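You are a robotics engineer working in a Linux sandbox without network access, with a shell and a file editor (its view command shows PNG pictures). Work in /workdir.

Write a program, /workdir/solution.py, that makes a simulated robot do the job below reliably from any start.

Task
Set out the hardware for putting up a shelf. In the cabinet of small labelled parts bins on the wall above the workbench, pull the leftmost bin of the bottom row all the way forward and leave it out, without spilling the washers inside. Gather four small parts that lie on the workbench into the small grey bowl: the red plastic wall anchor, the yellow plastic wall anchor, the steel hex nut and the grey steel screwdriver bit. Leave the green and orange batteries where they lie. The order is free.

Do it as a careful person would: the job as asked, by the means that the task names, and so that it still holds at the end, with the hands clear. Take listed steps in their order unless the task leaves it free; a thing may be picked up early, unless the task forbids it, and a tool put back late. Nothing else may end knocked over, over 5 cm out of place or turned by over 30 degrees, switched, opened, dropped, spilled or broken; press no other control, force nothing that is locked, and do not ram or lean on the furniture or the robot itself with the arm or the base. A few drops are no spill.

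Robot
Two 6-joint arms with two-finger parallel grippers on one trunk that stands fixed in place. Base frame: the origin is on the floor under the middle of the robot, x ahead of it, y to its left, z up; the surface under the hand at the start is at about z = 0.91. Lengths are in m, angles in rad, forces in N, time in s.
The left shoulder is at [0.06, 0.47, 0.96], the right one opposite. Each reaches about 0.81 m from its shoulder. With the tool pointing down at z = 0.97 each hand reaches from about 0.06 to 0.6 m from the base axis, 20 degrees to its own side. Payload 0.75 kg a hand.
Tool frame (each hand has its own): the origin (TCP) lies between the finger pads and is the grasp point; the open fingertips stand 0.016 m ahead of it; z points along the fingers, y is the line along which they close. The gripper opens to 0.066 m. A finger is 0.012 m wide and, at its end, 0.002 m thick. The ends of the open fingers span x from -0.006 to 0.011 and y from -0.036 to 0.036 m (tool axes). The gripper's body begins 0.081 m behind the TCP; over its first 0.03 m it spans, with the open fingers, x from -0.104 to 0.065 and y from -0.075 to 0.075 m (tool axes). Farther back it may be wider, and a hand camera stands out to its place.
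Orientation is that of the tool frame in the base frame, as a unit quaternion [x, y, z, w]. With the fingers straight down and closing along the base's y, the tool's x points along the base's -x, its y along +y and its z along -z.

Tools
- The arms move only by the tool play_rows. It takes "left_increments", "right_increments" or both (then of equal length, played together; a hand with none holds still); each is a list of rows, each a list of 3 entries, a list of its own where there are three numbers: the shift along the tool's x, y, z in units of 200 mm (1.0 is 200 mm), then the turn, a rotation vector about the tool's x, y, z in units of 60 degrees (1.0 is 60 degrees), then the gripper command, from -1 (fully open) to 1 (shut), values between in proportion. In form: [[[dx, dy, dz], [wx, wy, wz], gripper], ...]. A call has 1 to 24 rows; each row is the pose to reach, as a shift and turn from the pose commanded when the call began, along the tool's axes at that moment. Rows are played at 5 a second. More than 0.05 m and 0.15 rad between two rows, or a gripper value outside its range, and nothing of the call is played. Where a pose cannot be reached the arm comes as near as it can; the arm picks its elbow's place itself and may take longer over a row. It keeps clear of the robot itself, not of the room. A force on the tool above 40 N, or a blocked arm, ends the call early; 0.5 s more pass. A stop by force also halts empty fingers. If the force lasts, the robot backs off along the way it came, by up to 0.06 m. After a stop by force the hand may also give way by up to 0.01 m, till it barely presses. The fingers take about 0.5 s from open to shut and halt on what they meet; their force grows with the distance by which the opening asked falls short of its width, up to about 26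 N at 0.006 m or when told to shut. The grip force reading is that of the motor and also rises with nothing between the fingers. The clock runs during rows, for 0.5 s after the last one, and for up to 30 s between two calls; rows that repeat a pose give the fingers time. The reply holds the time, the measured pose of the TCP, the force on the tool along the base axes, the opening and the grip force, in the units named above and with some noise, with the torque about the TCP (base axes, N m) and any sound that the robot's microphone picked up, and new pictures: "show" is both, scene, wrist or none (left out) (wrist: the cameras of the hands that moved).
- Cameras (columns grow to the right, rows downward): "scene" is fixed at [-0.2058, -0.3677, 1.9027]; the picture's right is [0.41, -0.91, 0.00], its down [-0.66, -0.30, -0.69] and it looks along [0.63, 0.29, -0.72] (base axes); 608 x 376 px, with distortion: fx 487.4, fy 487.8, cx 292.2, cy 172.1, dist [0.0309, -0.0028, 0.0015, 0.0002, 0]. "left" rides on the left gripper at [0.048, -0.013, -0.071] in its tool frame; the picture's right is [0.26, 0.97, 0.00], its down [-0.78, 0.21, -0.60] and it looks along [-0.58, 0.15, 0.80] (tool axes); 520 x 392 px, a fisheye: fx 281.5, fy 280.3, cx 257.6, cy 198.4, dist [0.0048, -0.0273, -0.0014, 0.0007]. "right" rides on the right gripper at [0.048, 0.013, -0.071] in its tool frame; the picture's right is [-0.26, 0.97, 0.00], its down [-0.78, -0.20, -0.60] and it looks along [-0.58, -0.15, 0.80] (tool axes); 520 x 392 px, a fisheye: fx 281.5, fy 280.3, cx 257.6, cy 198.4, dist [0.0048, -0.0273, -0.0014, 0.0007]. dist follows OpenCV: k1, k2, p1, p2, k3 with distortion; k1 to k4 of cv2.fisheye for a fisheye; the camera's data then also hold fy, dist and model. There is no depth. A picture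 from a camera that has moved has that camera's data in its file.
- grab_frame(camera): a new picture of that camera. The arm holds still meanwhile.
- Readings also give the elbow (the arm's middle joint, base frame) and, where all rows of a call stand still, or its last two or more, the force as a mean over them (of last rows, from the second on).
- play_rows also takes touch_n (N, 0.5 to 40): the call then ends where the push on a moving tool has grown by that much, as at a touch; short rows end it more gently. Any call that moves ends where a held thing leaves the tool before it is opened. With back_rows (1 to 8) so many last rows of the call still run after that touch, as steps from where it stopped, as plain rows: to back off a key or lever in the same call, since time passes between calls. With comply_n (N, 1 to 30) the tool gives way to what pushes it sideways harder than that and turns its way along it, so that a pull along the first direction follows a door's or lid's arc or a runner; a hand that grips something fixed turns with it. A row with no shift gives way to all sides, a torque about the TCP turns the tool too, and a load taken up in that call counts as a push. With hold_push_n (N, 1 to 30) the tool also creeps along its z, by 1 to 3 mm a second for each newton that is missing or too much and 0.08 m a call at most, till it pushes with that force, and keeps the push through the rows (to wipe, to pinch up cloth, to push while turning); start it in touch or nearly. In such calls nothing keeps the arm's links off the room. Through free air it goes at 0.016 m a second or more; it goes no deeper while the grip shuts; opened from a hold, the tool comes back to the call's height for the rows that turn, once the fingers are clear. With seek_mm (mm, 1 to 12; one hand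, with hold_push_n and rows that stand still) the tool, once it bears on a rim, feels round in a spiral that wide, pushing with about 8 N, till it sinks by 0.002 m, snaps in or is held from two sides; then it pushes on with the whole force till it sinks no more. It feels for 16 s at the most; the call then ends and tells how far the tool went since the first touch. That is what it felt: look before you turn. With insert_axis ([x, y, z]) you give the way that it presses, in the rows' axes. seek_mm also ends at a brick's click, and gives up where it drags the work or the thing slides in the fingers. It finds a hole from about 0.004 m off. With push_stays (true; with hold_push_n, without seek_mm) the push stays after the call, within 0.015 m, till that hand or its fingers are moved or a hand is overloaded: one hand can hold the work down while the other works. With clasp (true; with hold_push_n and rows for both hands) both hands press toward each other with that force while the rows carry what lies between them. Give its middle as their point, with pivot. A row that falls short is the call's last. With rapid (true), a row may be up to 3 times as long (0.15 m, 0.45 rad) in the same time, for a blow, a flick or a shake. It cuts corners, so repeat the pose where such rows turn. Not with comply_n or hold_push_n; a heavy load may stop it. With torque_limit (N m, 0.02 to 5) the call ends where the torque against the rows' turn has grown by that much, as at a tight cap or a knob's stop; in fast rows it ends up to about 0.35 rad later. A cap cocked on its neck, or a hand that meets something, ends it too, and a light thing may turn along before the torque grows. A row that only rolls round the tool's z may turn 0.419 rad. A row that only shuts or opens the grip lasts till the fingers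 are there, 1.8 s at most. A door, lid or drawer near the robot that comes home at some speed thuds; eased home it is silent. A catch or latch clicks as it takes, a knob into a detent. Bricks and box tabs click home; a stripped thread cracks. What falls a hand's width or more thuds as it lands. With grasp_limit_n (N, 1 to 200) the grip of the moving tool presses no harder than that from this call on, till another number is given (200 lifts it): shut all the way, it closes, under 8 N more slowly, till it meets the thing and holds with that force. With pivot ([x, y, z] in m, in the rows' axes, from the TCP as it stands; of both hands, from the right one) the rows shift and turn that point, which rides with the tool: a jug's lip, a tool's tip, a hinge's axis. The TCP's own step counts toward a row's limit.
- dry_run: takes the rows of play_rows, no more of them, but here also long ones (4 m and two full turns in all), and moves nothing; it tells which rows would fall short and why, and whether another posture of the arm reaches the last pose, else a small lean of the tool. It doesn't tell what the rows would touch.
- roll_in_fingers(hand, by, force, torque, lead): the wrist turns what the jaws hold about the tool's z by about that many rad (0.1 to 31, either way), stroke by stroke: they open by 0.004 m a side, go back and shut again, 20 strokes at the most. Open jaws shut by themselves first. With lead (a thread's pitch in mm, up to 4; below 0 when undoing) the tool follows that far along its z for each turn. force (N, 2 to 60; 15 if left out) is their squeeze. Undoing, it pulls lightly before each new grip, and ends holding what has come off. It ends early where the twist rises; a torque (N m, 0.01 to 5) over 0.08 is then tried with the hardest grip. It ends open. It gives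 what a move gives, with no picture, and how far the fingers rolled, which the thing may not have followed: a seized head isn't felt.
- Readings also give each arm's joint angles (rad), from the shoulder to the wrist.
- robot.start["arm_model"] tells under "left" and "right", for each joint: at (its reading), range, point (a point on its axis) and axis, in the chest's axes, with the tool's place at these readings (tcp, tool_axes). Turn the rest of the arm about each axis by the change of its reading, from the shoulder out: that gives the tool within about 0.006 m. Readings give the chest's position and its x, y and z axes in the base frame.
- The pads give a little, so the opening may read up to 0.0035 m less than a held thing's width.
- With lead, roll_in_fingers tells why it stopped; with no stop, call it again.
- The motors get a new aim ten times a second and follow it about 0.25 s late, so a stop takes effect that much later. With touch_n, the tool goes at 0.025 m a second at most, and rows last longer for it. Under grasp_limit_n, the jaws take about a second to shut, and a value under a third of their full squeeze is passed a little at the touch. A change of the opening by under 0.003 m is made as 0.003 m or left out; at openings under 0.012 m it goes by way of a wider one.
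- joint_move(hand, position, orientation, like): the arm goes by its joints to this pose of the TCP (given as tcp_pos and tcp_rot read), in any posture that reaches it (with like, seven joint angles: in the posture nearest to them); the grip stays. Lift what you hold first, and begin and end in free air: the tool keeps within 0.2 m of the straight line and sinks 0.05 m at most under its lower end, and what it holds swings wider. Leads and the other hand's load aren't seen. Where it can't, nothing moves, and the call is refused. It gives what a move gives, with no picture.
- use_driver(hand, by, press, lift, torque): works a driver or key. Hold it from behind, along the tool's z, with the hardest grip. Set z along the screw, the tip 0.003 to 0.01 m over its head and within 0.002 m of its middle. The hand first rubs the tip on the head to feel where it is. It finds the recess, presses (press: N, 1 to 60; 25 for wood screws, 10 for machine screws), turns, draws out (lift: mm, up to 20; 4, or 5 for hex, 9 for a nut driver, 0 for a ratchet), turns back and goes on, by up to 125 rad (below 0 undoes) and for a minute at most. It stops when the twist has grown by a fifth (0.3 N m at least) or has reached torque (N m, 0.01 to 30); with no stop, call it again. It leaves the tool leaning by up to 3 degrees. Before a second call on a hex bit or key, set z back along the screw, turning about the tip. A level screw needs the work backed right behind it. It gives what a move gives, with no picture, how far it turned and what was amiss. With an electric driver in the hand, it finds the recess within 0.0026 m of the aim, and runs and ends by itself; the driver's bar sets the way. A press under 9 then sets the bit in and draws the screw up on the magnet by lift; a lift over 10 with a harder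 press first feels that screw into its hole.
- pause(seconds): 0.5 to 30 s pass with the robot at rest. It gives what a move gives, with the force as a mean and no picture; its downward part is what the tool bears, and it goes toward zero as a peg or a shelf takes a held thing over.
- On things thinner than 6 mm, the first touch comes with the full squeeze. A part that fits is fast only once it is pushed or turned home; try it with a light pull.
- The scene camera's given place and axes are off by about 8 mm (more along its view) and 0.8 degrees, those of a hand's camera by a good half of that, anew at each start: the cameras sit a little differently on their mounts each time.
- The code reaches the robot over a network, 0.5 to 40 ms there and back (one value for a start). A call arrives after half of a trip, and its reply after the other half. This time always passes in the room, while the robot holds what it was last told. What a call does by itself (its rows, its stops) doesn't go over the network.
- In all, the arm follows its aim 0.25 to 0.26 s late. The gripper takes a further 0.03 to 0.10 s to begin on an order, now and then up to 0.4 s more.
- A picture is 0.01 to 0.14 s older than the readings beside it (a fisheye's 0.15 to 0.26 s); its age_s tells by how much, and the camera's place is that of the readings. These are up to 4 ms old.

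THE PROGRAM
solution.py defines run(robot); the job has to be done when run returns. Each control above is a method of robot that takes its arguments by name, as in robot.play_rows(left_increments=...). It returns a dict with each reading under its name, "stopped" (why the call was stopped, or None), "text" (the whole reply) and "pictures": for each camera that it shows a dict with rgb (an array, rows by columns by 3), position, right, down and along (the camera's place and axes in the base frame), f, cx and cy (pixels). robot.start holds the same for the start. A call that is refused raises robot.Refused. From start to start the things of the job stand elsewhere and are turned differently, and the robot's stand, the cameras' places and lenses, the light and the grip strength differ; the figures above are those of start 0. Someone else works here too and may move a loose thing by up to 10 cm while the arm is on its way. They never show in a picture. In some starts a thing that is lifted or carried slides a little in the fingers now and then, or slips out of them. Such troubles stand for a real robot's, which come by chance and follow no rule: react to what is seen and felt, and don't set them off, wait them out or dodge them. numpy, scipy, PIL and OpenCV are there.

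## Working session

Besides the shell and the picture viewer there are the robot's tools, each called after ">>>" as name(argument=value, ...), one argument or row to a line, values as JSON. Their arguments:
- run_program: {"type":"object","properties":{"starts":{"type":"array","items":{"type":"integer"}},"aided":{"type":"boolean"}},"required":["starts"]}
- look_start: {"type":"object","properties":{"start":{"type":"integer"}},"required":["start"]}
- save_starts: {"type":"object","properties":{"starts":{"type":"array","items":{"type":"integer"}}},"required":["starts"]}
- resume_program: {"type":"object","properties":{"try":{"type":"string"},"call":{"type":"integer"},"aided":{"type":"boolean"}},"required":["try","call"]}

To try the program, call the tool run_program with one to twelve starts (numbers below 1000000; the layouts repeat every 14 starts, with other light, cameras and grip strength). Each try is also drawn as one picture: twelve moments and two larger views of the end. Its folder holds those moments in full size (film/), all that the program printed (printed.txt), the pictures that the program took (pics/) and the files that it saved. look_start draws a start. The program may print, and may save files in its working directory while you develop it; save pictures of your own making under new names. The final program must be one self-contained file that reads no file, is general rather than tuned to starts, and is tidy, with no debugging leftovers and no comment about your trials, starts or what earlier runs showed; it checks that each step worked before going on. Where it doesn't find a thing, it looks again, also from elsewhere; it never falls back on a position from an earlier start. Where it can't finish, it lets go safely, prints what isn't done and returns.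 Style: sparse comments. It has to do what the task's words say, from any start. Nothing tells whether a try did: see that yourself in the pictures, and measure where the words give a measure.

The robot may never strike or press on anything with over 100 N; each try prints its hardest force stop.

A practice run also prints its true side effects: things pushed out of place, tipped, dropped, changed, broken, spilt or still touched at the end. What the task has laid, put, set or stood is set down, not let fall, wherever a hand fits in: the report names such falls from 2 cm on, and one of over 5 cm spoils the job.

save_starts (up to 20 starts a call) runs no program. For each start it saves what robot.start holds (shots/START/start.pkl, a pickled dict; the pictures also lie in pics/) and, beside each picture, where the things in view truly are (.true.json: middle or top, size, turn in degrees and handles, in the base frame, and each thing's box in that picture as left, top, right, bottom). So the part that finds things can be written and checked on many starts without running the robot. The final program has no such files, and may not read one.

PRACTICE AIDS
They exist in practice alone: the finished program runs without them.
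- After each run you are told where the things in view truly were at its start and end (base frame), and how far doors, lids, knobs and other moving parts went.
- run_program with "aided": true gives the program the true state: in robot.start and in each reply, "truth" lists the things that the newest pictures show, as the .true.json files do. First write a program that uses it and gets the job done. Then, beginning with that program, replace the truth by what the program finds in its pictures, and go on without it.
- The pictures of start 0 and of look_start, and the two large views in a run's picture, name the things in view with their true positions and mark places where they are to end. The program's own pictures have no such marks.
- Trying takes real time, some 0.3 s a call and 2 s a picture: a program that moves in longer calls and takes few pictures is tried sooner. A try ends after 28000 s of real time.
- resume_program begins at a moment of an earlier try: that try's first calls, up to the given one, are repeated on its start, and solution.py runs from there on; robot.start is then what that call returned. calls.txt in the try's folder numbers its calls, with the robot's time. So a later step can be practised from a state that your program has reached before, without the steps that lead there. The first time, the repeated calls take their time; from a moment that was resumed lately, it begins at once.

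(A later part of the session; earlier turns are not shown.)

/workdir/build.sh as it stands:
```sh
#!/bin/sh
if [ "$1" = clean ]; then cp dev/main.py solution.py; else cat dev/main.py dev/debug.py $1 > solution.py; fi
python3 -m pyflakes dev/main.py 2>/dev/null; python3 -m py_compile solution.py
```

>>> run_program(
  starts=[2001,2002,2003,2004,2005,2006,2007],
)

```text
start 2001: the program ran to its end; ended at 466 s after 327 calls; force stops 0; side effects: none; picture: runs/020_start2001/film.png
truly, at the start (base frame, m): grommets drawer middle [0.826, -0.574, 1.146], slid to 0.0 (shut 0.0, open 0.09); wall anchor middle [0.372, -0.007, 0.914], turned -94.0 degrees; small bowl middle [0.376, -0.16, 0.937], turned 167.0 degrees; wall anchor middle [0.353, 0.219, 0.914], turned -55.0 degrees; hex nut middle [0.357, -0.287, 0.914], turned 117.0 degrees; driver bit middle [0.411, -0.269, 0.914], turned 138.0 degrees; dehydrator dial middle [0.528, 0.48, 1.12], turned to 0.0 degrees (shut 0.0, open 120.0); left bracket screw head middle [0.38, -0.75, 0.97], turned to 0.0 degrees (shut 0.0, open 360.0); AA battery middle [0.508, -0.331, 0.917], turned -16.0 degrees; AA battery middle [0.471, -0.28, 0.917], turned -66.0 degrees; top drying tray middle [0.642, 0.58, 1.029], slid to 0.0 (shut 0.0, open 0.2); empty can middle [0.635, -0.52, 0.975], turned -110.0 degrees; middle bracket screw head middle [0.38, -0.81, 0.97], turned to 0.0 degrees (shut 0.0, open 360.0); AA battery middle [0.519, -0.241, 0.917], turned 147.0 degrees; middle drying tray middle [0.642, 0.58, 0.967], slid to 0.0 (shut 0.0, open 0.2); empty can middle [0.635, -0.61, 0.975], turned 30.0 degrees
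truly, at the end (base frame, m): grommets drawer middle [0.736, -0.574, 1.146], slid to 0.09 (shut 0.0, open 0.09); wall anchor middle [0.385, -0.171, 0.929], turned -42.0 degrees; small bowl middle [0.38, -0.166, 0.937], turned 168.0 degrees; hex nut middle [0.383, -0.169, 0.921], turned 138.0 degrees; driver bit middle [0.366, -0.153, 0.92], turned -44.0 degrees; dehydrator dial middle [0.528, 0.48, 1.12], turned to 0.0 degrees (shut 0.0, open 120.0); left bracket screw head middle [0.38, -0.75, 0.97], turned to 0.0 degrees (shut 0.0, open 360.0); AA battery middle [0.508, -0.331, 0.917], turned -16.0 degrees; AA battery middle [0.471, -0.28, 0.917], turned -66.0 degrees; top drying tray middle [0.642, 0.58, 1.029], slid to 0.0 (shut 0.0, open 0.2); empty can middle [0.635, -0.52, 0.975], turned -110.0 degrees; middle bracket screw head middle [0.38, -0.81, 0.97], turned to 0.0 degrees (shut 0.0, open 360.0); middle drying tray middle [0.642, 0.58, 0.967], slid to 0.0 (shut 0.0, open 0.2); AA battery middle [0.519, -0.241, 0.917], turned 147.0 degrees; empty can middle [0.635, -0.61, 0.975], turned 30.0 degrees; food dehydrator middle [0.685, 0.58, 1.01], turned -90.0 degrees
truly, parts that move: grommets drawer slides from 0 (shut) to 90 (open) mm: 0 at the start, 0 to 90 on the way, 90 at the end; dehydrator dial turns from 0 (shut) to 120 (open) degrees: 0 at the start, 0 to 0 on the way, 0 at the end; left bracket screw head turns from 0 (shut) to 360 (open) degrees: 0 at the start, 0 to 0 on the way, 0 at the end; top drying tray slides from 0 (shut) to 200 (open) mm: 0 at the start, 0 to 0 on the way, 0 at the end; middle bracket screw head turns from 0 (shut) to 360 (open) degrees: 0 at the start, 0 to 0 on the way, 0 at the end; middle drying tray slides from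 0 (shut) to 200 (open) mm: 0 at the start, 0 to 0 on the way, 0 at the end; bottom drying tray slides from 0 (shut) to 200 (open) mm: 0 at the start, 0 to 0 on the way, 0 at the end; test key slides from 0 (shut) to 2 (open) mm: -0 at the start, -0 to -0 on the way, -0 at the end
yellow anchor: the move was cut short
yellow anchor: the move was cut short
Not done: the yellow anchor is not known to be in the bowl.

start 2002: the program ran to its end; ended at 264 s after 205 calls; force stops 0; side effects: none; picture: runs/020_start2002/film.png
truly, at the start (base frame, m): grommets drawer middle [0.826, -0.474, 1.146], slid to 0.0 (shut 0.0, open 0.09); wall anchor middle [0.274, 0.031, 0.914], turned 142.0 degrees; small bowl middle [0.381, -0.07, 0.937], turned -175.0 degrees; wall anchor middle [0.291, 0.177, 0.914], turned -153.0 degrees; hex nut middle [0.469, -0.23, 0.914], turned -4.0 degrees; driver bit middle [0.362, -0.185, 0.914], turned -83.0 degrees; dehydrator dial middle [0.528, 0.58, 1.12], turned to 0.0 degrees (shut 0.0, open 120.0); middle bracket screw head middle [0.38, -0.71, 0.97], turned to 0.0 degrees (shut 0.0, open 360.0); empty can middle [0.635, -0.51, 0.975], turned 30.0 degrees; empty can middle [0.635, -0.42, 0.975], turned -110.0 degrees; AA battery middle [0.508, -0.231, 0.917], turned -16.0 degrees; AA battery middle [0.471, -0.18, 0.917], turned -66.0 degrees; top drying tray middle [0.642, 0.68, 1.029], slid to 0.0 (shut 0.0, open 0.2); recycling crate middle [0.68, -0.51, 0.97], turned -90.0 degrees; middle drying tray middle [0.642, 0.68, 0.967], slid to 0.0 (shut 0.0, open 0.2)
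truly, at the end (base frame, m): grommets drawer middle [0.736, -0.474, 1.146], slid to 0.09 (shut 0.0, open 0.09); wall anchor middle [0.368, -0.076, 0.926], turned -169.0 degrees; small bowl middle [0.381, -0.07, 0.937], turned -175.0 degrees; wall anchor middle [0.389, -0.057, 0.925], turned -131.0 degrees; hex nut middle [0.385, -0.08, 0.921], turned 23.0 degrees; driver bit middle [0.371, -0.065, 0.92], turned -38.0 degrees; dehydrator dial middle [0.528, 0.58, 1.12], turned to 0.0 degrees (shut 0.0, open 120.0); left bracket screw head middle [0.38, -0.65, 0.97], turned to 0.0 degrees (shut 0.0, open 360.0); left bracket screw middle [0.38, -0.65, 0.96], slid to 0.0 (shut 0.0, open 0.016); middle bracket screw head middle [0.38, -0.71, 0.97], turned to 0.0 degrees (shut 0.0, open 360.0); middle bracket screw middle [0.38, -0.71, 0.96], slid to 0.0 (shut 0.0, open 0.016); right bracket screw head middle [0.38, -0.77, 0.954], turned to 0.0 degrees (shut 0.0, open 360.0); empty can middle [0.635, -0.51, 0.975], turned 30.0 degrees; empty can middle [0.635, -0.42, 0.975], turned -110.0 degrees; AA battery middle [0.508, -0.231, 0.917], turned -16.0 degrees; AA battery middle [0.471, -0.18, 0.917], turned -66.0 degrees
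truly, parts that move: grommets drawer slides from 0 (shut) to 90 (open) mm: 0 at the start, 0 to 90 on the way, 90 at the end; dehydrator dial turns from 0 (shut) to 120 (open) degrees: 0 at the start, 0 to 0 on the way, 0 at the end; middle bracket screw head turns from 0 (shut) to 360 (open) degrees: 0 at the start, 0 to 0 on the way, 0 at the end; top drying tray slides from 0 (shut) to 200 (open) mm: 0 at the start, 0 to 0 on the way, 0 at the end; middle drying tray slides from 0 (shut) to 200 (open) mm: 0 at the start, 0 to 0 on the way, 0 at the end; test key slides from 0 (shut) to 2 (open) mm: -0 at the start, -0 to -0 on the way, -0 at the end; left bracket screw head turns from 0 (shut) to 360 (open) degrees: 0 at the start, 0 to 0 on the way, 0 at the end; workbench top drawer slides from 0 (shut) to 420 (open) mm: 0 at the start, 0 to 0 on the way, 0 at the end
Done: the four parts are in the bowl and the bin is out.

start 2003: the program ran to its end; ended at 264 s after 195 calls; force stops 0; side effects: none; picture: runs/020_start2003/film.png
truly, at the start (base frame, m): grommets drawer middle [0.826, -0.474, 1.146], slid to 0.0 (shut 0.0, open 0.09); wall anchor middle [0.319, 0.082, 0.914], turned -43.0 degrees; small bowl middle [0.312, -0.062, 0.937], turned -173.0 degrees; wall anchor middle [0.344, 0.297, 0.914], turned 47.0 degrees; hex nut middle [0.309, -0.239, 0.914], turned 97.0 degrees; driver bit middle [0.299, -0.3, 0.914], turned 49.0 degrees; dehydrator dial middle [0.528, 0.58, 1.12], turned to 0.0 degrees (shut 0.0, open 120.0); left bracket screw head middle [0.38, -0.65, 0.97], turned to 0.0 degrees (shut 0.0, open 360.0); empty can middle [0.635, -0.51, 0.975], turned 30.0 degrees; empty can middle [0.635, -0.42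, 0.975], turned -110.0 degrees; AA battery middle [0.508, -0.231, 0.917], turned -16.0 degrees; AA battery middle [0.471, -0.18, 0.917], turned -66.0 degrees; top drying tray middle [0.642, 0.68, 1.029], slid to 0.0 (shut 0.0, open 0.2); recycling crate middle [0.68, -0.51, 0.97], turned -90.0 degrees; middle drying tray middle [0.642, 0.68, 0.967], slid to 0.0 (shut 0.0, open 0.2)
truly, at the end (base frame, m): grommets drawer middle [0.736, -0.474, 1.146], slid to 0.09 (shut 0.0, open 0.09); wall anchor middle [0.304, -0.069, 0.925], turned 146.0 degrees; small bowl middle [0.312, -0.062, 0.937], turned -173.0 degrees; wall anchor middle [0.317, -0.055, 0.928], turned 24.0 degrees; hex nut middle [0.323, -0.071, 0.921], turned 83.0 degrees; driver bit middle [0.301, -0.056, 0.92], turned 149.0 degrees; dehydrator dial middle [0.528, 0.58, 1.12], turned to 0.0 degrees (shut 0.0, open 120.0); left bracket screw head middle [0.38, -0.65, 0.97], turned to 0.0 degrees (shut 0.0, open 360.0); left bracket screw middle [0.38, -0.65, 0.96], slid to 0.0 (shut 0.0, open 0.016); middle bracket screw middle [0.38, -0.71, 0.96], slid to 0.0 (shut 0.0, open 0.016); empty can middle [0.635, -0.51, 0.975], turned 30.0 degrees; empty can middle [0.635, -0.42, 0.975], turned -110.0 degrees; AA battery middle [0.508, -0.231, 0.917], turned -16.0 degrees; top drying tray middle [0.642, 0.68, 1.029], slid to 0.0 (shut 0.0, open 0.2); AA battery middle [0.471, -0.18, 0.917], turned -66.0 degrees; recycling crate middle [0.68, -0.51, 0.97], turned -90.0 degrees
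truly, parts that move: grommets drawer slides from 0 (shut) to 90 (open) mm: 0 at the start, 0 to 90 on the way, 90 at the end; dehydrator dial turns from 0 (shut) to 120 (open) degrees: 0 at the start, 0 to 0 on the way, 0 at the end; left bracket screw head turns from 0 (shut) to 360 (open) degrees: 0 at the start, 0 to 0 on the way, 0 at the end; top drying tray slides from 0 (shut) to 200 (open) mm: 0 at the start, 0 to 0 on the way, 0 at the end; middle drying tray slides from 0 (shut) to 200 (open) mm: 0 at the start, 0 to 0 on the way, 0 at the end; middle bracket screw head turns from 0 (shut) to 360 (open) degrees: 0 at the start, 0 to 0 on the way, 0 at the end; test key slides from 0 (shut) to 2 (open) mm: -0 at the start, -0 to -0 on the way, -0 at the end; workbench top drawer slides from 0 (shut) to 420 (open) mm: 0 at the start, 0 to 0 on the way, 0 at the end
Done: the four parts are in the bowl and the bin is out.

start 2004: the program ran to its end; ended at 268 s after 203 calls; force stops 0; side effects: none; picture: runs/020_start2004/film.png
truly, at the start (base frame, m): grommets drawer middle [0.826, -0.474, 1.146], slid to 0.0 (shut 0.0, open 0.09); wall anchor middle [0.274, 0.105, 0.914], turned 176.0 degrees; small bowl middle [0.369, -0.036, 0.937], turned -48.0 degrees; wall anchor middle [0.428, 0.236, 0.914], turned 12.0 degrees; hex nut middle [0.272, -0.419, 0.914], turned 149.0 degrees; driver bit middle [0.275, -0.317, 0.914], turned -9.0 degrees; dehydrator dial middle [0.528, 0.58, 1.12], turned to 0.0 degrees (shut 0.0, open 120.0); empty can middle [0.635, -0.51, 0.975], turned 30.0 degrees; empty can middle [0.635, -0.42, 0.975], turned -110.0 degrees; AA battery middle [0.508, -0.231, 0.917], turned -16.0 degrees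; AA battery middle [0.471, -0.18, 0.917], turned -66.0 degrees; top drying tray middle [0.642, 0.68, 1.029], slid to 0.0 (shut 0.0, open 0.2); recycling crate middle [0.68, -0.51, 0.97], turned -90.0 degrees; middle drying tray middle [0.642, 0.68, 0.967], slid to 0.0 (shut 0.0, open 0.2)
truly, at the end (base frame, m): grommets drawer middle [0.736, -0.474, 1.146], slid to 0.09 (shut 0.0, open 0.09); wall anchor middle [0.361, -0.034, 0.927], turned -150.0 degrees; small bowl middle [0.369, -0.036, 0.937], turned -48.0 degrees; wall anchor middle [0.374, -0.027, 0.928], turned 25.0 degrees; hex nut middle [0.382, -0.045, 0.921], turned -156.0 degrees; driver bit middle [0.363, -0.033, 0.92], turned -35.0 degrees; dehydrator dial middle [0.528, 0.58, 1.12], turned to 0.0 degrees (shut 0.0, open 120.0); left bracket screw head middle [0.38, -0.65, 0.97], turned to 0.0 degrees (shut 0.0, open 360.0); middle bracket screw head middle [0.38, -0.71, 0.97], turned to 0.0 degrees (shut 0.0, open 360.0); empty can middle [0.635, -0.51, 0.975], turned 30.0 degrees; empty can middle [0.635, -0.42, 0.975], turned -110.0 degrees; AA battery middle [0.508, -0.231, 0.917], turned -16.0 degrees; AA battery middle [0.471, -0.18, 0.917], turned -66.0 degrees; top drying tray middle [0.642, 0.68, 1.029], slid to 0.0 (shut 0.0, open 0.2); recycling crate middle [0.68, -0.51, 0.97], turned -90.0 degrees; middle drying tray middle [0.642, 0.68, 0.967], slid to 0.0 (shut 0.0, open 0.2)
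truly, parts that move: grommets drawer slides from 0 (shut) to 90 (open) mm: 0 at the start, 0 to 90 on the way, 90 at the end; dehydrator dial turns from 0 (shut) to 120 (open) degrees: 0 at the start, 0 to 0 on the way, 0 at the end; top drying tray slides from 0 (shut) to 200 (open) mm: 0 at the start, 0 to 0 on the way, 0 at the end; middle drying tray slides from 0 (shut) to 200 (open) mm: 0 at the start, 0 to 0 on the way, 0 at the end; left bracket screw head turns from 0 (shut) to 360 (open) degrees: 0 at the start, 0 to 0 on the way, 0 at the end; middle bracket screw head turns from 0 (shut) to 360 (open) degrees: 0 at the start, 0 to 0 on the way, 0 at the end; test key slides from 0 (shut) to 2 (open) mm: -0 at the start, -0 to -0 on the way, -0 at the end; workbench top drawer slides from 0 (shut) to 420 (open) mm: 0 at the start, 0 to 0 on the way, 0 at the end
Done: the four parts are in the bowl and the bin is out.

start 2005: the program ran to its end; ended at 268 s after 205 calls; force stops 0; side effects: none; picture: runs/020_start2005/film.png
truly, at the start (base frame, m): grommets drawer middle [0.826, -0.424, 1.146], slid to 0.0 (shut 0.0, open 0.09); wall anchor middle [0.465, 0.106, 0.914], turned 135.0 degrees; small bowl middle [0.396, -0.022, 0.937], turned -1.0 degrees; wall anchor middle [0.445, 0.338, 0.914], turned 23.0 degrees; hex nut middle [0.379, -0.237, 0.914], turned 32.0 degrees; driver bit middle [0.274, -0.028, 0.914], turned 159.0 degrees; dehydrator dial middle [0.528, 0.63, 1.12], turned to 0.0 degrees (shut 0.0, open 120.0); empty can middle [0.635, -0.46, 0.975], turned 30.0 degrees; empty can middle [0.635, -0.37, 0.975], turned -110.0 degrees; spare drill battery middle [0.495, 0.18, 0.934], turned -85.0 degrees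; AA battery middle [0.508, -0.181, 0.917], turned -16.0 degrees; recycling crate middle [0.68, -0.46, 0.97], turned -90.0 degrees; top drying tray middle [0.642, 0.73, 1.029], slid to 0.0 (shut 0.0, open 0.2); AA battery middle [0.471, -0.13, 0.917], turned -66.0 degrees
truly, at the end (base frame, m): grommets drawer middle [0.736, -0.424, 1.146], slid to 0.09 (shut 0.0, open 0.09); wall anchor middle [0.382, -0.025, 0.927], turned -145.0 degrees; small bowl middle [0.396, -0.022, 0.937], turned -1.0 degrees; wall anchor middle [0.398, -0.016, 0.928], turned 28.0 degrees; hex nut middle [0.402, -0.028, 0.921], turned 21.0 degrees; driver bit middle [0.391, -0.018, 0.92], turned 140.0 degrees; left bracket screw head middle [0.38, -0.6, 0.97], turned to 0.0 degrees (shut 0.0, open 360.0); left bracket screw middle [0.38, -0.6, 0.96], slid to 0.0 (shut 0.0, open 0.016); dehydrator dial middle [0.528, 0.63, 1.12], turned to 0.0 degrees (shut 0.0, open 120.0); middle bracket screw middle [0.38, -0.66, 0.96], slid to 0.0 (shut 0.0, open 0.016); empty can middle [0.635, -0.46, 0.975], turned 30.0 degrees; empty can middle [0.635, -0.37, 0.975], turned -110.0 degrees; spare drill battery middle [0.495, 0.18, 0.934], turned -85.0 degrees; AA battery middle [0.508, -0.181, 0.917], turned -16.0 degrees; recycling crate middle [0.68, -0.46, 0.97], turned -90.0 degrees; top drying tray middle [0.642, 0.73, 1.029], slid to 0.0 (shut 0.0, open 0.2)
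truly, parts that move: grommets drawer slides from 0 (shut) to 90 (open) mm: 0 at the start, 0 to 90 on the way, 90 at the end; dehydrator dial turns from 0 (shut) to 120 (open) degrees: 0 at the start, 0 to 0 on the way, 0 at the end; top drying tray slides from 0 (shut) to 200 (open) mm: 0 at the start, 0 to 0 on the way, 0 at the end; paint cupboard drawer slides from 0 (shut) to 420 (open) mm: 0 at the start, 0 to 0 on the way, 0 at the end; test key slides from 0 (shut) to 2 (open) mm: -0 at the start, -0 to -0 on the way, -0 at the end; workbench top drawer slides from 0 (shut) to 420 (open) mm: 0 at the start, 0 to 0 on the way, 0 at the end; left bracket screw head turns from 0 (shut) to 360 (open) degrees: 0 at the start, 0 to 0 on the way, 0 at the end; left bracket screw slides from 0 (shut) to 16 (open) mm: 0 at the start, 0 to 0 on the way, 0 at the end
Done: the four parts are in the bowl and the bin is out.

start 2006: the program ran to its end; ended at 264 s after 199 calls; force stops 0; side effects: none; picture: runs/020_start2006/film.png
truly, at the start (base frame, m): grommets drawer middle [0.826, -0.474, 1.146], slid to 0.0 (shut 0.0, open 0.09); wall anchor middle [0.364, 0.077, 0.914], turned 175.0 degrees; small bowl middle [0.328, -0.04, 0.937], turned 24.0 degrees; wall anchor middle [0.357, 0.291, 0.914], turned -152.0 degrees; hex nut middle [0.391, -0.207, 0.914], turned -82.0 degrees; driver bit middle [0.342, -0.345, 0.914], turned -149.0 degrees; dehydrator dial middle [0.528, 0.58, 1.12], turned to 0.0 degrees (shut 0.0, open 120.0); middle bracket screw head middle [0.38, -0.71, 0.97], turned to 0.0 degrees (shut 0.0, open 360.0); right bracket screw head middle [0.38, -0.77, 0.954], turned to 0.0 degrees (shut 0.0, open 360.0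); empty can middle [0.635, -0.51, 0.975], turned 30.0 degrees; empty can middle [0.635, -0.42, 0.975], turned -110.0 degrees; AA battery middle [0.508, -0.231, 0.917], turned -16.0 degrees; AA battery middle [0.471, -0.18, 0.917], turned -66.0 degrees; top drying tray middle [0.642, 0.68, 1.029], slid to 0.0 (shut 0.0, open 0.2); recycling crate middle [0.68, -0.51, 0.97], turned -90.0 degrees; middle drying tray middle [0.642, 0.68, 0.967], slid to 0.0 (shut 0.0, open 0.2)
truly, at the end (base frame, m): grommets drawer middle [0.736, -0.474, 1.146], slid to 0.09 (shut 0.0, open 0.09); wall anchor middle [0.316, -0.032, 0.925], turned -163.0 degrees; small bowl middle [0.328, -0.04, 0.937], turned 24.0 degrees; wall anchor middle [0.338, -0.027, 0.925], turned -134.0 degrees; hex nut middle [0.333, -0.049, 0.921], turned -90.0 degrees; driver bit middle [0.323, -0.038, 0.92], turned -31.0 degrees; dehydrator dial middle [0.528, 0.58, 1.12], turned to 0.0 degrees (shut 0.0, open 120.0); left bracket screw head middle [0.38, -0.65, 0.97], turned to 0.0 degrees (shut 0.0, open 360.0); middle bracket screw head middle [0.38, -0.71, 0.97], turned to 0.0 degrees (shut 0.0, open 360.0); right bracket screw head middle [0.38, -0.77, 0.954], turned to 0.0 degrees (shut 0.0, open 360.0); empty can middle [0.635, -0.51, 0.975], turned 30.0 degrees; empty can middle [0.635, -0.42, 0.975], turned -110.0 degrees; AA battery middle [0.508, -0.231, 0.917], turned -16.0 degrees; AA battery middle [0.471, -0.18, 0.917], turned -66.0 degrees; top drying tray middle [0.642, 0.68, 1.029], slid to 0.0 (shut 0.0, open 0.2); recycling crate middle [0.68, -0.51, 0.97], turned -90.0 degrees
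truly, parts that move: grommets drawer slides from 0 (shut) to 90 (open) mm: 0 at the start, 0 to 90 on the way, 90 at the end; dehydrator dial turns from 0 (shut) to 120 (open) degrees: 0 at the start, 0 to 0 on the way, 0 at the end; middle bracket screw head turns from 0 (shut) to 360 (open) degrees: 0 at the start, 0 to 0 on the way, 0 at the end; right bracket screw head turns from 0 (shut) to 360 (open) degrees: 0 at the start, 0 to 0 on the way, 0 at the end; top drying tray slides from 0 (shut) to 200 (open) mm: 0 at the start, 0 to 0 on the way, 0 at the end; middle drying tray slides from 0 (shut) to 200 (open) mm: 0 at the start, 0 to 0 on the way, 0 at the end; middle bracket screw slides from 0 (shut) to 16 (open) mm: 0 at the start, 0 to 0 on the way, 0 at the end; test key slides from 0 (shut) to 2 (open) mm: -0 at the start, -0 to -0 on the way, -0 at the end
Done: the four parts are in the bowl and the bin is out.

start 2007: the program ran to its end; ended at 301 s after 231 calls; force stops 0; side effects: none; picture: runs/020_start2007/film.png
truly, at the start (base frame, m): grommets drawer middle [0.826, -0.474, 1.146], slid to 0.0 (shut 0.0, open 0.09); wall anchor middle [0.278, 0.089, 0.914], turned -80.0 degrees; small bowl middle [0.36, -0.029, 0.937], turned 77.0 degrees; wall anchor middle [0.399, 0.227, 0.914], turned -8.0 degrees; hex nut middle [0.377, -0.24, 0.914], turned 119.0 degrees; driver bit middle [0.306, -0.235, 0.914], turned -103.0 degrees; dehydrator dial middle [0.528, 0.58, 1.12], turned to 0.0 degrees (shut 0.0, open 120.0); left bracket screw head middle [0.38, -0.65, 0.97], turned to 0.0 degrees (shut 0.0, open 360.0); middle bracket screw head middle [0.38, -0.71, 0.97], turned to 0.0 degrees (shut 0.0, open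 360.0); empty can middle [0.635, -0.51, 0.975], turned 30.0 degrees; empty can middle [0.635, -0.42, 0.975], turned -110.0 degrees; AA battery middle [0.508, -0.231, 0.917], turned -16.0 degrees; AA battery middle [0.471, -0.18, 0.917], turned -66.0 degrees; top drying tray middle [0.642, 0.68, 1.029], slid to 0.0 (shut 0.0, open 0.2); recycling crate middle [0.68, -0.51, 0.97], turned -90.0 degrees; middle drying tray middle [0.642, 0.68, 0.967], slid to 0.0 (shut 0.0, open 0.2)
truly, at the end (base frame, m): grommets drawer middle [0.736, -0.474, 1.146], slid to 0.09 (shut 0.0, open 0.09); wall anchor middle [0.347, -0.023, 0.925], turned -150.0 degrees; small bowl middle [0.36, -0.029, 0.937], turned 77.0 degrees; wall anchor middle [0.374, -0.02, 0.924], turned 144.0 degrees; hex nut middle [0.364, -0.043, 0.921], turned 170.0 degrees; driver bit middle [0.354, -0.029, 0.92], turned -33.0 degrees; dehydrator dial middle [0.528, 0.58, 1.12], turned to 0.0 degrees (shut 0.0, open 120.0); left bracket screw head middle [0.38, -0.65, 0.97], turned to 0.0 degrees (shut 0.0, open 360.0); middle bracket screw head middle [0.38, -0.71, 0.97], turned to 0.0 degrees (shut 0.0, open 360.0); right bracket screw head middle [0.38, -0.77, 0.954], turned to 0.0 degrees (shut 0.0, open 360.0); empty can middle [0.635, -0.51, 0.975], turned 30.0 degrees; empty can middle [0.635, -0.42, 0.975], turned -110.0 degrees; AA battery middle [0.508, -0.231, 0.917], turned -16.0 degrees; top drying tray middle [0.642, 0.68, 1.029], slid to 0.0 (shut 0.0, open 0.2); AA battery middle [0.471, -0.18, 0.917], turned -66.0 degrees; recycling crate middle [0.68, -0.51, 0.97], turned -90.0 degrees
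truly, parts that move: grommets drawer slides from 0 (shut) to 90 (open) mm: 0 at the start, 0 to 90 on the way, 90 at the end; dehydrator dial turns from 0 (shut) to 120 (open) degrees: 0 at the start, 0 to 0 on the way, 0 at the end; left bracket screw head turns from 0 (shut) to 360 (open) degrees: 0 at the start, 0 to 0 on the way, 0 at the end; middle bracket screw head turns from 0 (shut) to 360 (open) degrees: 0 at the start, 0 to 0 on the way, 0 at the end; top drying tray slides from 0 (shut) to 200 (open) mm: 0 at the start, 0 to 0 on the way, 0 at the end; middle drying tray slides from 0 (shut) to 200 (open) mm: 0 at the start, 0 to 0 on the way, 0 at the end; test key slides from 0 (shut) to 2 (open) mm: -0 at the start, -0 to -0 on the way, -0 at the end; workbench top drawer slides from 0 (shut) to 420 (open) mm: 0 at the start, 0 to 0 on the way, 0 at the end
bin: the bins could not be made out
bin: the bins could not be made out
bin: the bins could not be made out
Done: the four parts are in the bowl and the bin is out.
```

```bash
cd /workdir && grep -n -i "stop\|left the\|thud\|sound" runs/020_start2001/calls.txt | cut -c1-260 | head; sed -n '120,126p' runs/020_start2001/calls.txt | cut -c1-200; ls runs/020_start2001/pics | tr '\n' ' ' | sed 's/[0-9]*_[a-z]*.json //g' | cut -c1-1500; echo; ls runs/020_start2007/pics | grep png | tail -14 | tr '\n' ' '
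```

```text
120 153.4 s grab_frame
121 154.9 s play_rows
122 155.2 s grab_frame
123 156.7 s play_rows
124 157.6 s play_rows
125 158.4 s play_rows
126 159.1 s play_rows
000_left.png 000_right.png 000_scene.png 002_right.png 004_right.png 007_right.png 009_right.png 013_left.png 015_left.png 018_left.png 020_left.png 025_right.png 028_right.png 030_right.png 041_right.png 046_right.png 048_right.png 062_right.png 065_right.png 068_right.png 078_right.png 083_right.png 085_right.png 098_right.png 102_right.png 105_right.png 116_right.png 121_right.png 123_right.png 138_left.png 140_left.png 144_left.png 146_left.png 156_left.png 180_right.png 184_right.png 186_right.png 199_right.png 204_right.png 207_right.png 214_right.png 217_right.png 220_right.png 222_right.png 234_right.png 239_right.png 242_right.png 244_right.png 246_right.png 248_right.png 250_right.png 253_right.png 255_right.png 257_right.png 259_right.png 267_right.png 271_right.png 273_right.png 275_right.png 277_right.png 281_left.png 283_left.png 285_left.png 287_left.png 291_right.png 293_right.png 295_right.png 297_right.png 299_right.png 302_left.png 304_left.png 306_left.png 309_left.png 311_left.png 315_right.png 317_right.png 319_right.png 321_right.png 324_left.png 326_left.png 328_left.png 330_left.png 334_right.png 336_right.png 338_right.png 340_right.png 

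195_left.png 198_left.png 200_left.png 202_left.png 206_right.png 208_right.png 213_right.png 216_right.png 221_right.png 223_right.png 229_right.png 231_right.png 233_right.png 235_right.png 
```

View /workdir/runs/020_start2001/film.png

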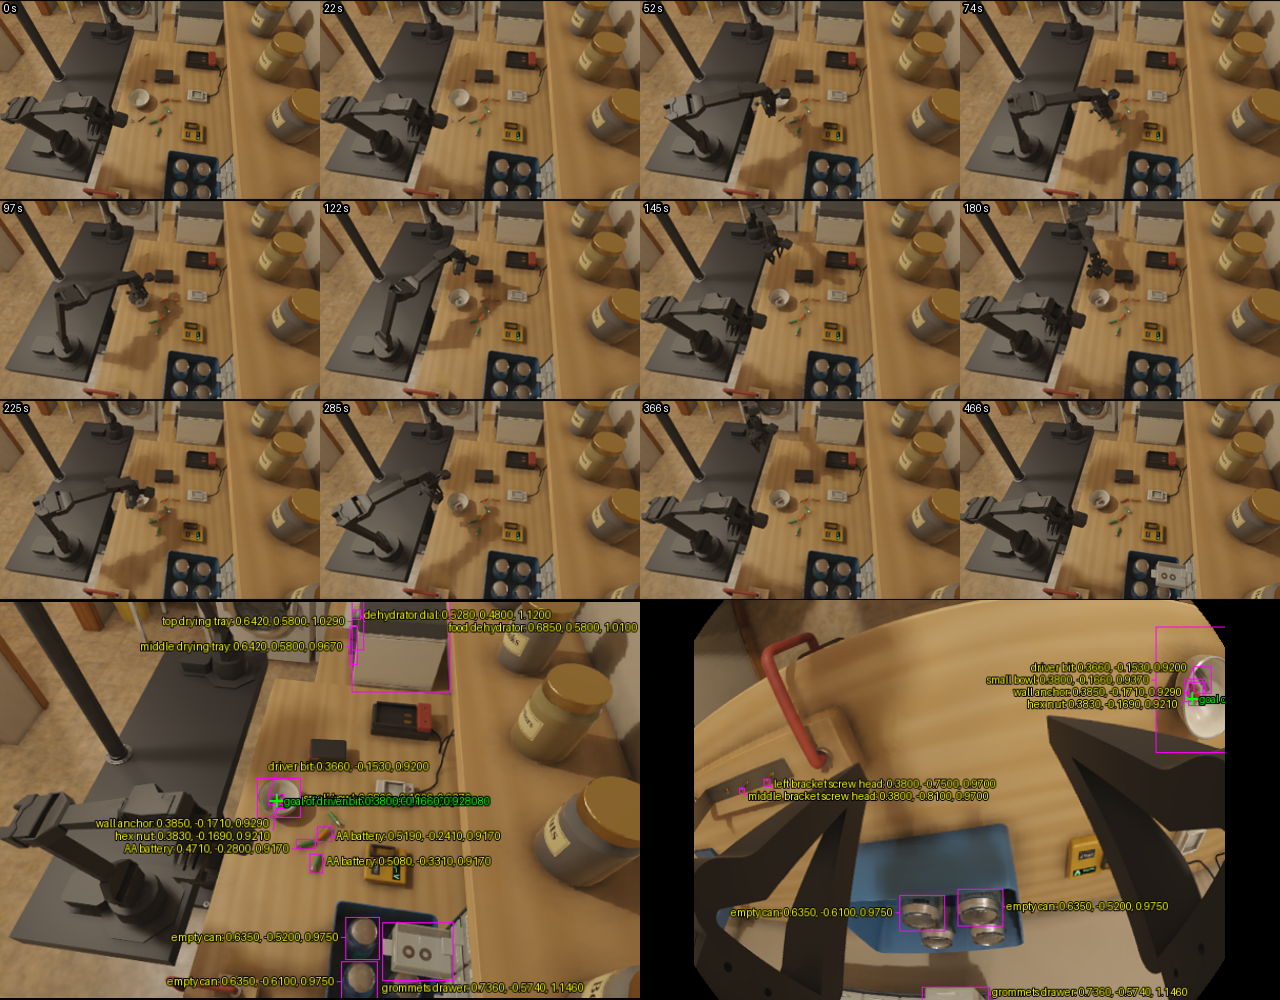

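```bash
cd /workdir && ./build.sh
```

```text
(no output)
```

>>> run_program(
  starts=[2001,2007],
)

```text
start 2001: the program ran to its end; ended at 312 s after 240 calls; force stops 0; side effects: none; picture: runs/021_start2001/film.png
truly, at the start (base frame, m): grommets drawer middle [0.826, -0.574, 1.146], slid to 0.0 (shut 0.0, open 0.09); wall anchor middle [0.372, -0.007, 0.914], turned -94.0 degrees; small bowl middle [0.376, -0.16, 0.937], turned 167.0 degrees; wall anchor middle [0.353, 0.219, 0.914], turned -55.0 degrees; hex nut middle [0.357, -0.287, 0.914], turned 117.0 degrees; driver bit middle [0.411, -0.269, 0.914], turned 138.0 degrees; dehydrator dial middle [0.528, 0.48, 1.12], turned to 0.0 degrees (shut 0.0, open 120.0); left bracket screw head middle [0.38, -0.75, 0.97], turned to 0.0 degrees (shut 0.0, open 360.0); AA battery middle [0.508, -0.331, 0.917], turned -16.0 degrees; AA battery middle [0.471, -0.28, 0.917], turned -66.0 degrees; top drying tray middle [0.642, 0.58, 1.029], slid to 0.0 (shut 0.0, open 0.2); empty can middle [0.635, -0.52, 0.975], turned -110.0 degrees; middle bracket screw head middle [0.38, -0.81, 0.97], turned to 0.0 degrees (shut 0.0, open 360.0); AA battery middle [0.519, -0.241, 0.917], turned 147.0 degrees; middle drying tray middle [0.642, 0.58, 0.967], slid to 0.0 (shut 0.0, open 0.2); empty can middle [0.635, -0.61, 0.975], turned 30.0 degrees
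truly, at the end (base frame, m): grommets drawer middle [0.736, -0.574, 1.146], slid to 0.09 (shut 0.0, open 0.09); wall anchor middle [0.376, -0.159, 0.921], turned -135.0 degrees; small bowl middle [0.376, -0.16, 0.937], turned 167.0 degrees; wall anchor middle [0.373, -0.162, 0.928], turned 50.0 degrees; hex nut middle [0.383, -0.173, 0.921], turned 136.0 degrees; driver bit middle [0.367, -0.154, 0.92], turned 136.0 degrees; dehydrator dial middle [0.528, 0.48, 1.12], turned to 0.0 degrees (shut 0.0, open 120.0); left bracket screw head middle [0.38, -0.75, 0.97], turned to 0.0 degrees (shut 0.0, open 360.0); AA battery middle [0.508, -0.331, 0.917], turned -16.0 degrees; AA battery middle [0.471, -0.28, 0.917], turned -66.0 degrees; top drying tray middle [0.642, 0.58, 1.029], slid to 0.0 (shut 0.0, open 0.2); empty can middle [0.635, -0.52, 0.975], turned -110.0 degrees; middle bracket screw head middle [0.38, -0.81, 0.97], turned to 0.0 degrees (shut 0.0, open 360.0); AA battery middle [0.519, -0.241, 0.917], turned 147.0 degrees; middle drying tray middle [0.642, 0.58, 0.967], slid to 0.0 (shut 0.0, open 0.2); empty can middle [0.635, -0.61, 0.975], turned 30.0 degrees
truly, parts that move: grommets drawer slides from 0 (shut) to 90 (open) mm: 0 at the start, 0 to 90 on the way, 90 at the end; dehydrator dial turns from 0 (shut) to 120 (open) degrees: 0 at the start, 0 to 0 on the way, 0 at the end; left bracket screw head turns from 0 (shut) to 360 (open) degrees: 0 at the start, 0 to 0 on the way, 0 at the end; top drying tray slides from 0 (shut) to 200 (open) mm: 0 at the start, 0 to 0 on the way, 0 at the end; middle bracket screw head turns from 0 (shut) to 360 (open) degrees: 0 at the start, 0 to 0 on the way, 0 at the end; middle drying tray slides from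 0 (shut) to 200 (open) mm: 0 at the start, 0 to 0 on the way, 0 at the end; left bracket screw slides from 0 (shut) to 16 (open) mm: 0 at the start, 0 to 0 on the way, 0 at the end; bottom drying tray slides from 0 (shut) to 200 (open) mm: 0 at the start, 0 to 0 on the way, 0 at the end
Done: the four parts are in the bowl and the bin is out.

start 2007: the program ran to its end; ended at 354 s after 241 calls; force stops 0; side effects: none; picture: runs/021_start2007/film.png
truly, at the start (base frame, m): grommets drawer middle [0.826, -0.474, 1.146], slid to 0.0 (shut 0.0, open 0.09); wall anchor middle [0.278, 0.089, 0.914], turned -80.0 degrees; small bowl middle [0.36, -0.029, 0.937], turned 77.0 degrees; wall anchor middle [0.399, 0.227, 0.914], turned -8.0 degrees; hex nut middle [0.377, -0.24, 0.914], turned 119.0 degrees; driver bit middle [0.306, -0.235, 0.914], turned -103.0 degrees; dehydrator dial middle [0.528, 0.58, 1.12], turned to 0.0 degrees (shut 0.0, open 120.0); left bracket screw head middle [0.38, -0.65, 0.97], turned to 0.0 degrees (shut 0.0, open 360.0); middle bracket screw head middle [0.38, -0.71, 0.97], turned to 0.0 degrees (shut 0.0, open 360.0); empty can middle [0.635, -0.51, 0.975], turned 30.0 degrees; empty can middle [0.635, -0.42, 0.975], turned -110.0 degrees; AA battery middle [0.508, -0.231, 0.917], turned -16.0 degrees; AA battery middle [0.471, -0.18, 0.917], turned -66.0 degrees; top drying tray middle [0.642, 0.68, 1.029], slid to 0.0 (shut 0.0, open 0.2); recycling crate middle [0.68, -0.51, 0.97], turned -90.0 degrees; middle drying tray middle [0.642, 0.68, 0.967], slid to 0.0 (shut 0.0, open 0.2)
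truly, at the end (base frame, m): grommets drawer middle [0.736, -0.474, 1.146], slid to 0.09 (shut 0.0, open 0.09); wall anchor middle [0.352, -0.029, 0.928], turned -145.0 degrees; small bowl middle [0.36, -0.029, 0.937], turned 77.0 degrees; wall anchor middle [0.373, -0.013, 0.921], turned -151.0 degrees; hex nut middle [0.365, -0.041, 0.921], turned 149.0 degrees; driver bit middle [0.345, -0.025, 0.92], turned -17.0 degrees; dehydrator dial middle [0.528, 0.58, 1.12], turned to 0.0 degrees (shut 0.0, open 120.0); left bracket screw head middle [0.38, -0.65, 0.97], turned to 0.0 degrees (shut 0.0, open 360.0); left bracket screw middle [0.38, -0.65, 0.96], slid to 0.0 (shut 0.0, open 0.016); middle bracket screw head middle [0.38, -0.71, 0.97], turned to 0.0 degrees (shut 0.0, open 360.0); right bracket screw head middle [0.38, -0.77, 0.954], turned to 0.0 degrees (shut 0.0, open 360.0); empty can middle [0.635, -0.51, 0.975], turned 30.0 degrees; empty can middle [0.635, -0.42, 0.975], turned -110.0 degrees; AA battery middle [0.508, -0.231, 0.917], turned -16.0 degrees; top drying tray middle [0.642, 0.68, 1.029], slid to 0.0 (shut 0.0, open 0.2); AA battery middle [0.471, -0.18, 0.917], turned -66.0 degrees
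truly, parts that move: grommets drawer slides from 0 (shut) to 90 (open) mm: 0 at the start, 0 to 90 on the way, 90 at the end; dehydrator dial turns from 0 (shut) to 120 (open) degrees: 0 at the start, 0 to 0 on the way, 0 at the end; left bracket screw head turns from 0 (shut) to 360 (open) degrees: 0 at the start, 0 to 0 on the way, 0 at the end; middle bracket screw head turns from 0 (shut) to 360 (open) degrees: 0 at the start, 0 to 0 on the way, 0 at the end; top drying tray slides from 0 (shut) to 200 (open) mm: 0 at the start, 0 to 0 on the way, 0 at the end; middle drying tray slides from 0 (shut) to 200 (open) mm: 0 at the start, 0 to 0 on the way, 0 at the end; right bracket screw head turns from 0 (shut) to 360 (open) degrees: 0 at the start, 0 to 0 on the way, 0 at the end; test key slides from 0 (shut) to 2 (open) mm: -0 at the start, -0 to -0 on the way, -0 at the end
screwdriver bit: the move was cut short
Not done: the screwdriver bit is not known to be in the bowl.
```

```bash
cd /workdir && grep -n -B9 -A2 "cut short" runs/021_start2007/log.txt | cut -c1-260; cat > mont.py <<'E'
import sys,glob,cv2,numpy as np
run,cols,sc=sys.argv[1],int(sys.argv[2]),float(sys.argv[3]); ims=[]
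for n in sys.argv[4:]:
    im=cv2.resize(cv2.imread(glob.glob(f'runs/{run}/pics/{n}_*.png')[0]),None,fx=sc,fy=sc,interpolation=cv2.INTER_AREA if sc<1 else cv2.INTER_CUBIC)
    cv2.putText(im,n,(40,16),0,0.5,(0,255,255),1); ims.append(im)
ims+=[ims[0]*0]*(-len(ims)%cols)
cv2.imwrite('v/a.png',np.vstack([np.hstack(ims[i:i+cols]) for i in range(0,len(ims),cols)]))
E
python3 mont.py 020_start2001 4 0.75 180 199 204 207 214 217 220 222 234 239 242 244; sed -n '186,232p' runs/020_start2001/calls.txt | awk '{printf "%s:%s:%s ", $1,$2,substr($4,1,1)}'
```

```text
142-    find_bowl 0.62 [367.8 -38.7]
143-75 r put_in_bowl<fetch t96 [359.8 -32.3 995.6] e [-1.7 -0.2  3.5] L [-1  1 -1] lean 2 d575 F [33  0  3] 0.0059 
144-76 PIC 20 put_in_bowl<fetch 
145-    fit_edges [ 0.3669 -0.0382  0.0576] hit 20.3 of 20.5
146-    fit_edges [0.2339 0.0386 0.0407] hit 7.6 of 32.2
147-    fit_edges [0.4649 0.1162 0.0575] hit 2.3 of 2.6
148-    fit_edges [0.2125 0.1194 0.0785] hit 4.2 of 10.7
149-    find_bowl 0.56 [366.9 -38.2]
150-77 r put_in_bowl<fetch t99 [361.5 -32.  959.9] e [ 0.3 -1.3 -2.2] L [ 0 -1  0] lean 2 d560 F [7 0 3] 0.0 STOP stopped in row 7 (right hand): the held thing left the tool; the commanded pose is now the measured one
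151:PRINT screwdriver bit: the move was cut short
152-78 r rise<recover t101 [ 360.6  -33.8 1025. ] e [-0.9 -1.8 10. ] L [0 1 1] lean 8 d566 F [ 9  0 -3] 0.0 
153-79 r hover<fetch t103 [ 268.    30.8 1049.8] e [-0.1  0.9 -0.2] L [ 1 -1  1] lean 14 d568 F [-27  -1  -6] 0.066 
186:243.9:p 187:245.4:p 188:245.7:g 189:247.3:p 190:247.6:g 191:249.1:p 192:250.1:p 193:250.8:p 194:251.5:p 195:252.3:p 196:253.0:p 197:253.8:p 198:254.5:p 199:255.3:p 200:256.0:p 201:256.3:g 202:258.1:p 203:260.8:p 204:263.2:p 205:265.2:p 206:265.5:g 207:269.0:p 208:269.3:g 209:271.8:p 210:272.1:g 211:275.2:p 212:275.5:g 213:277.8:p 214:278.1:g 215:281.4:p 216:281.7:g 217:284.6:p 218:284.9:g 219:287.2:p 220:287.5:g 221:289.9:p 222:290.2:g 223:293.9:p 224:294.2:g 225:295.9:p 226:297.6:p 227:298.9:p 228:301.5:p 229:302.9:p 230:305.2:p 231:305.5:g 232:306.7:p 
```

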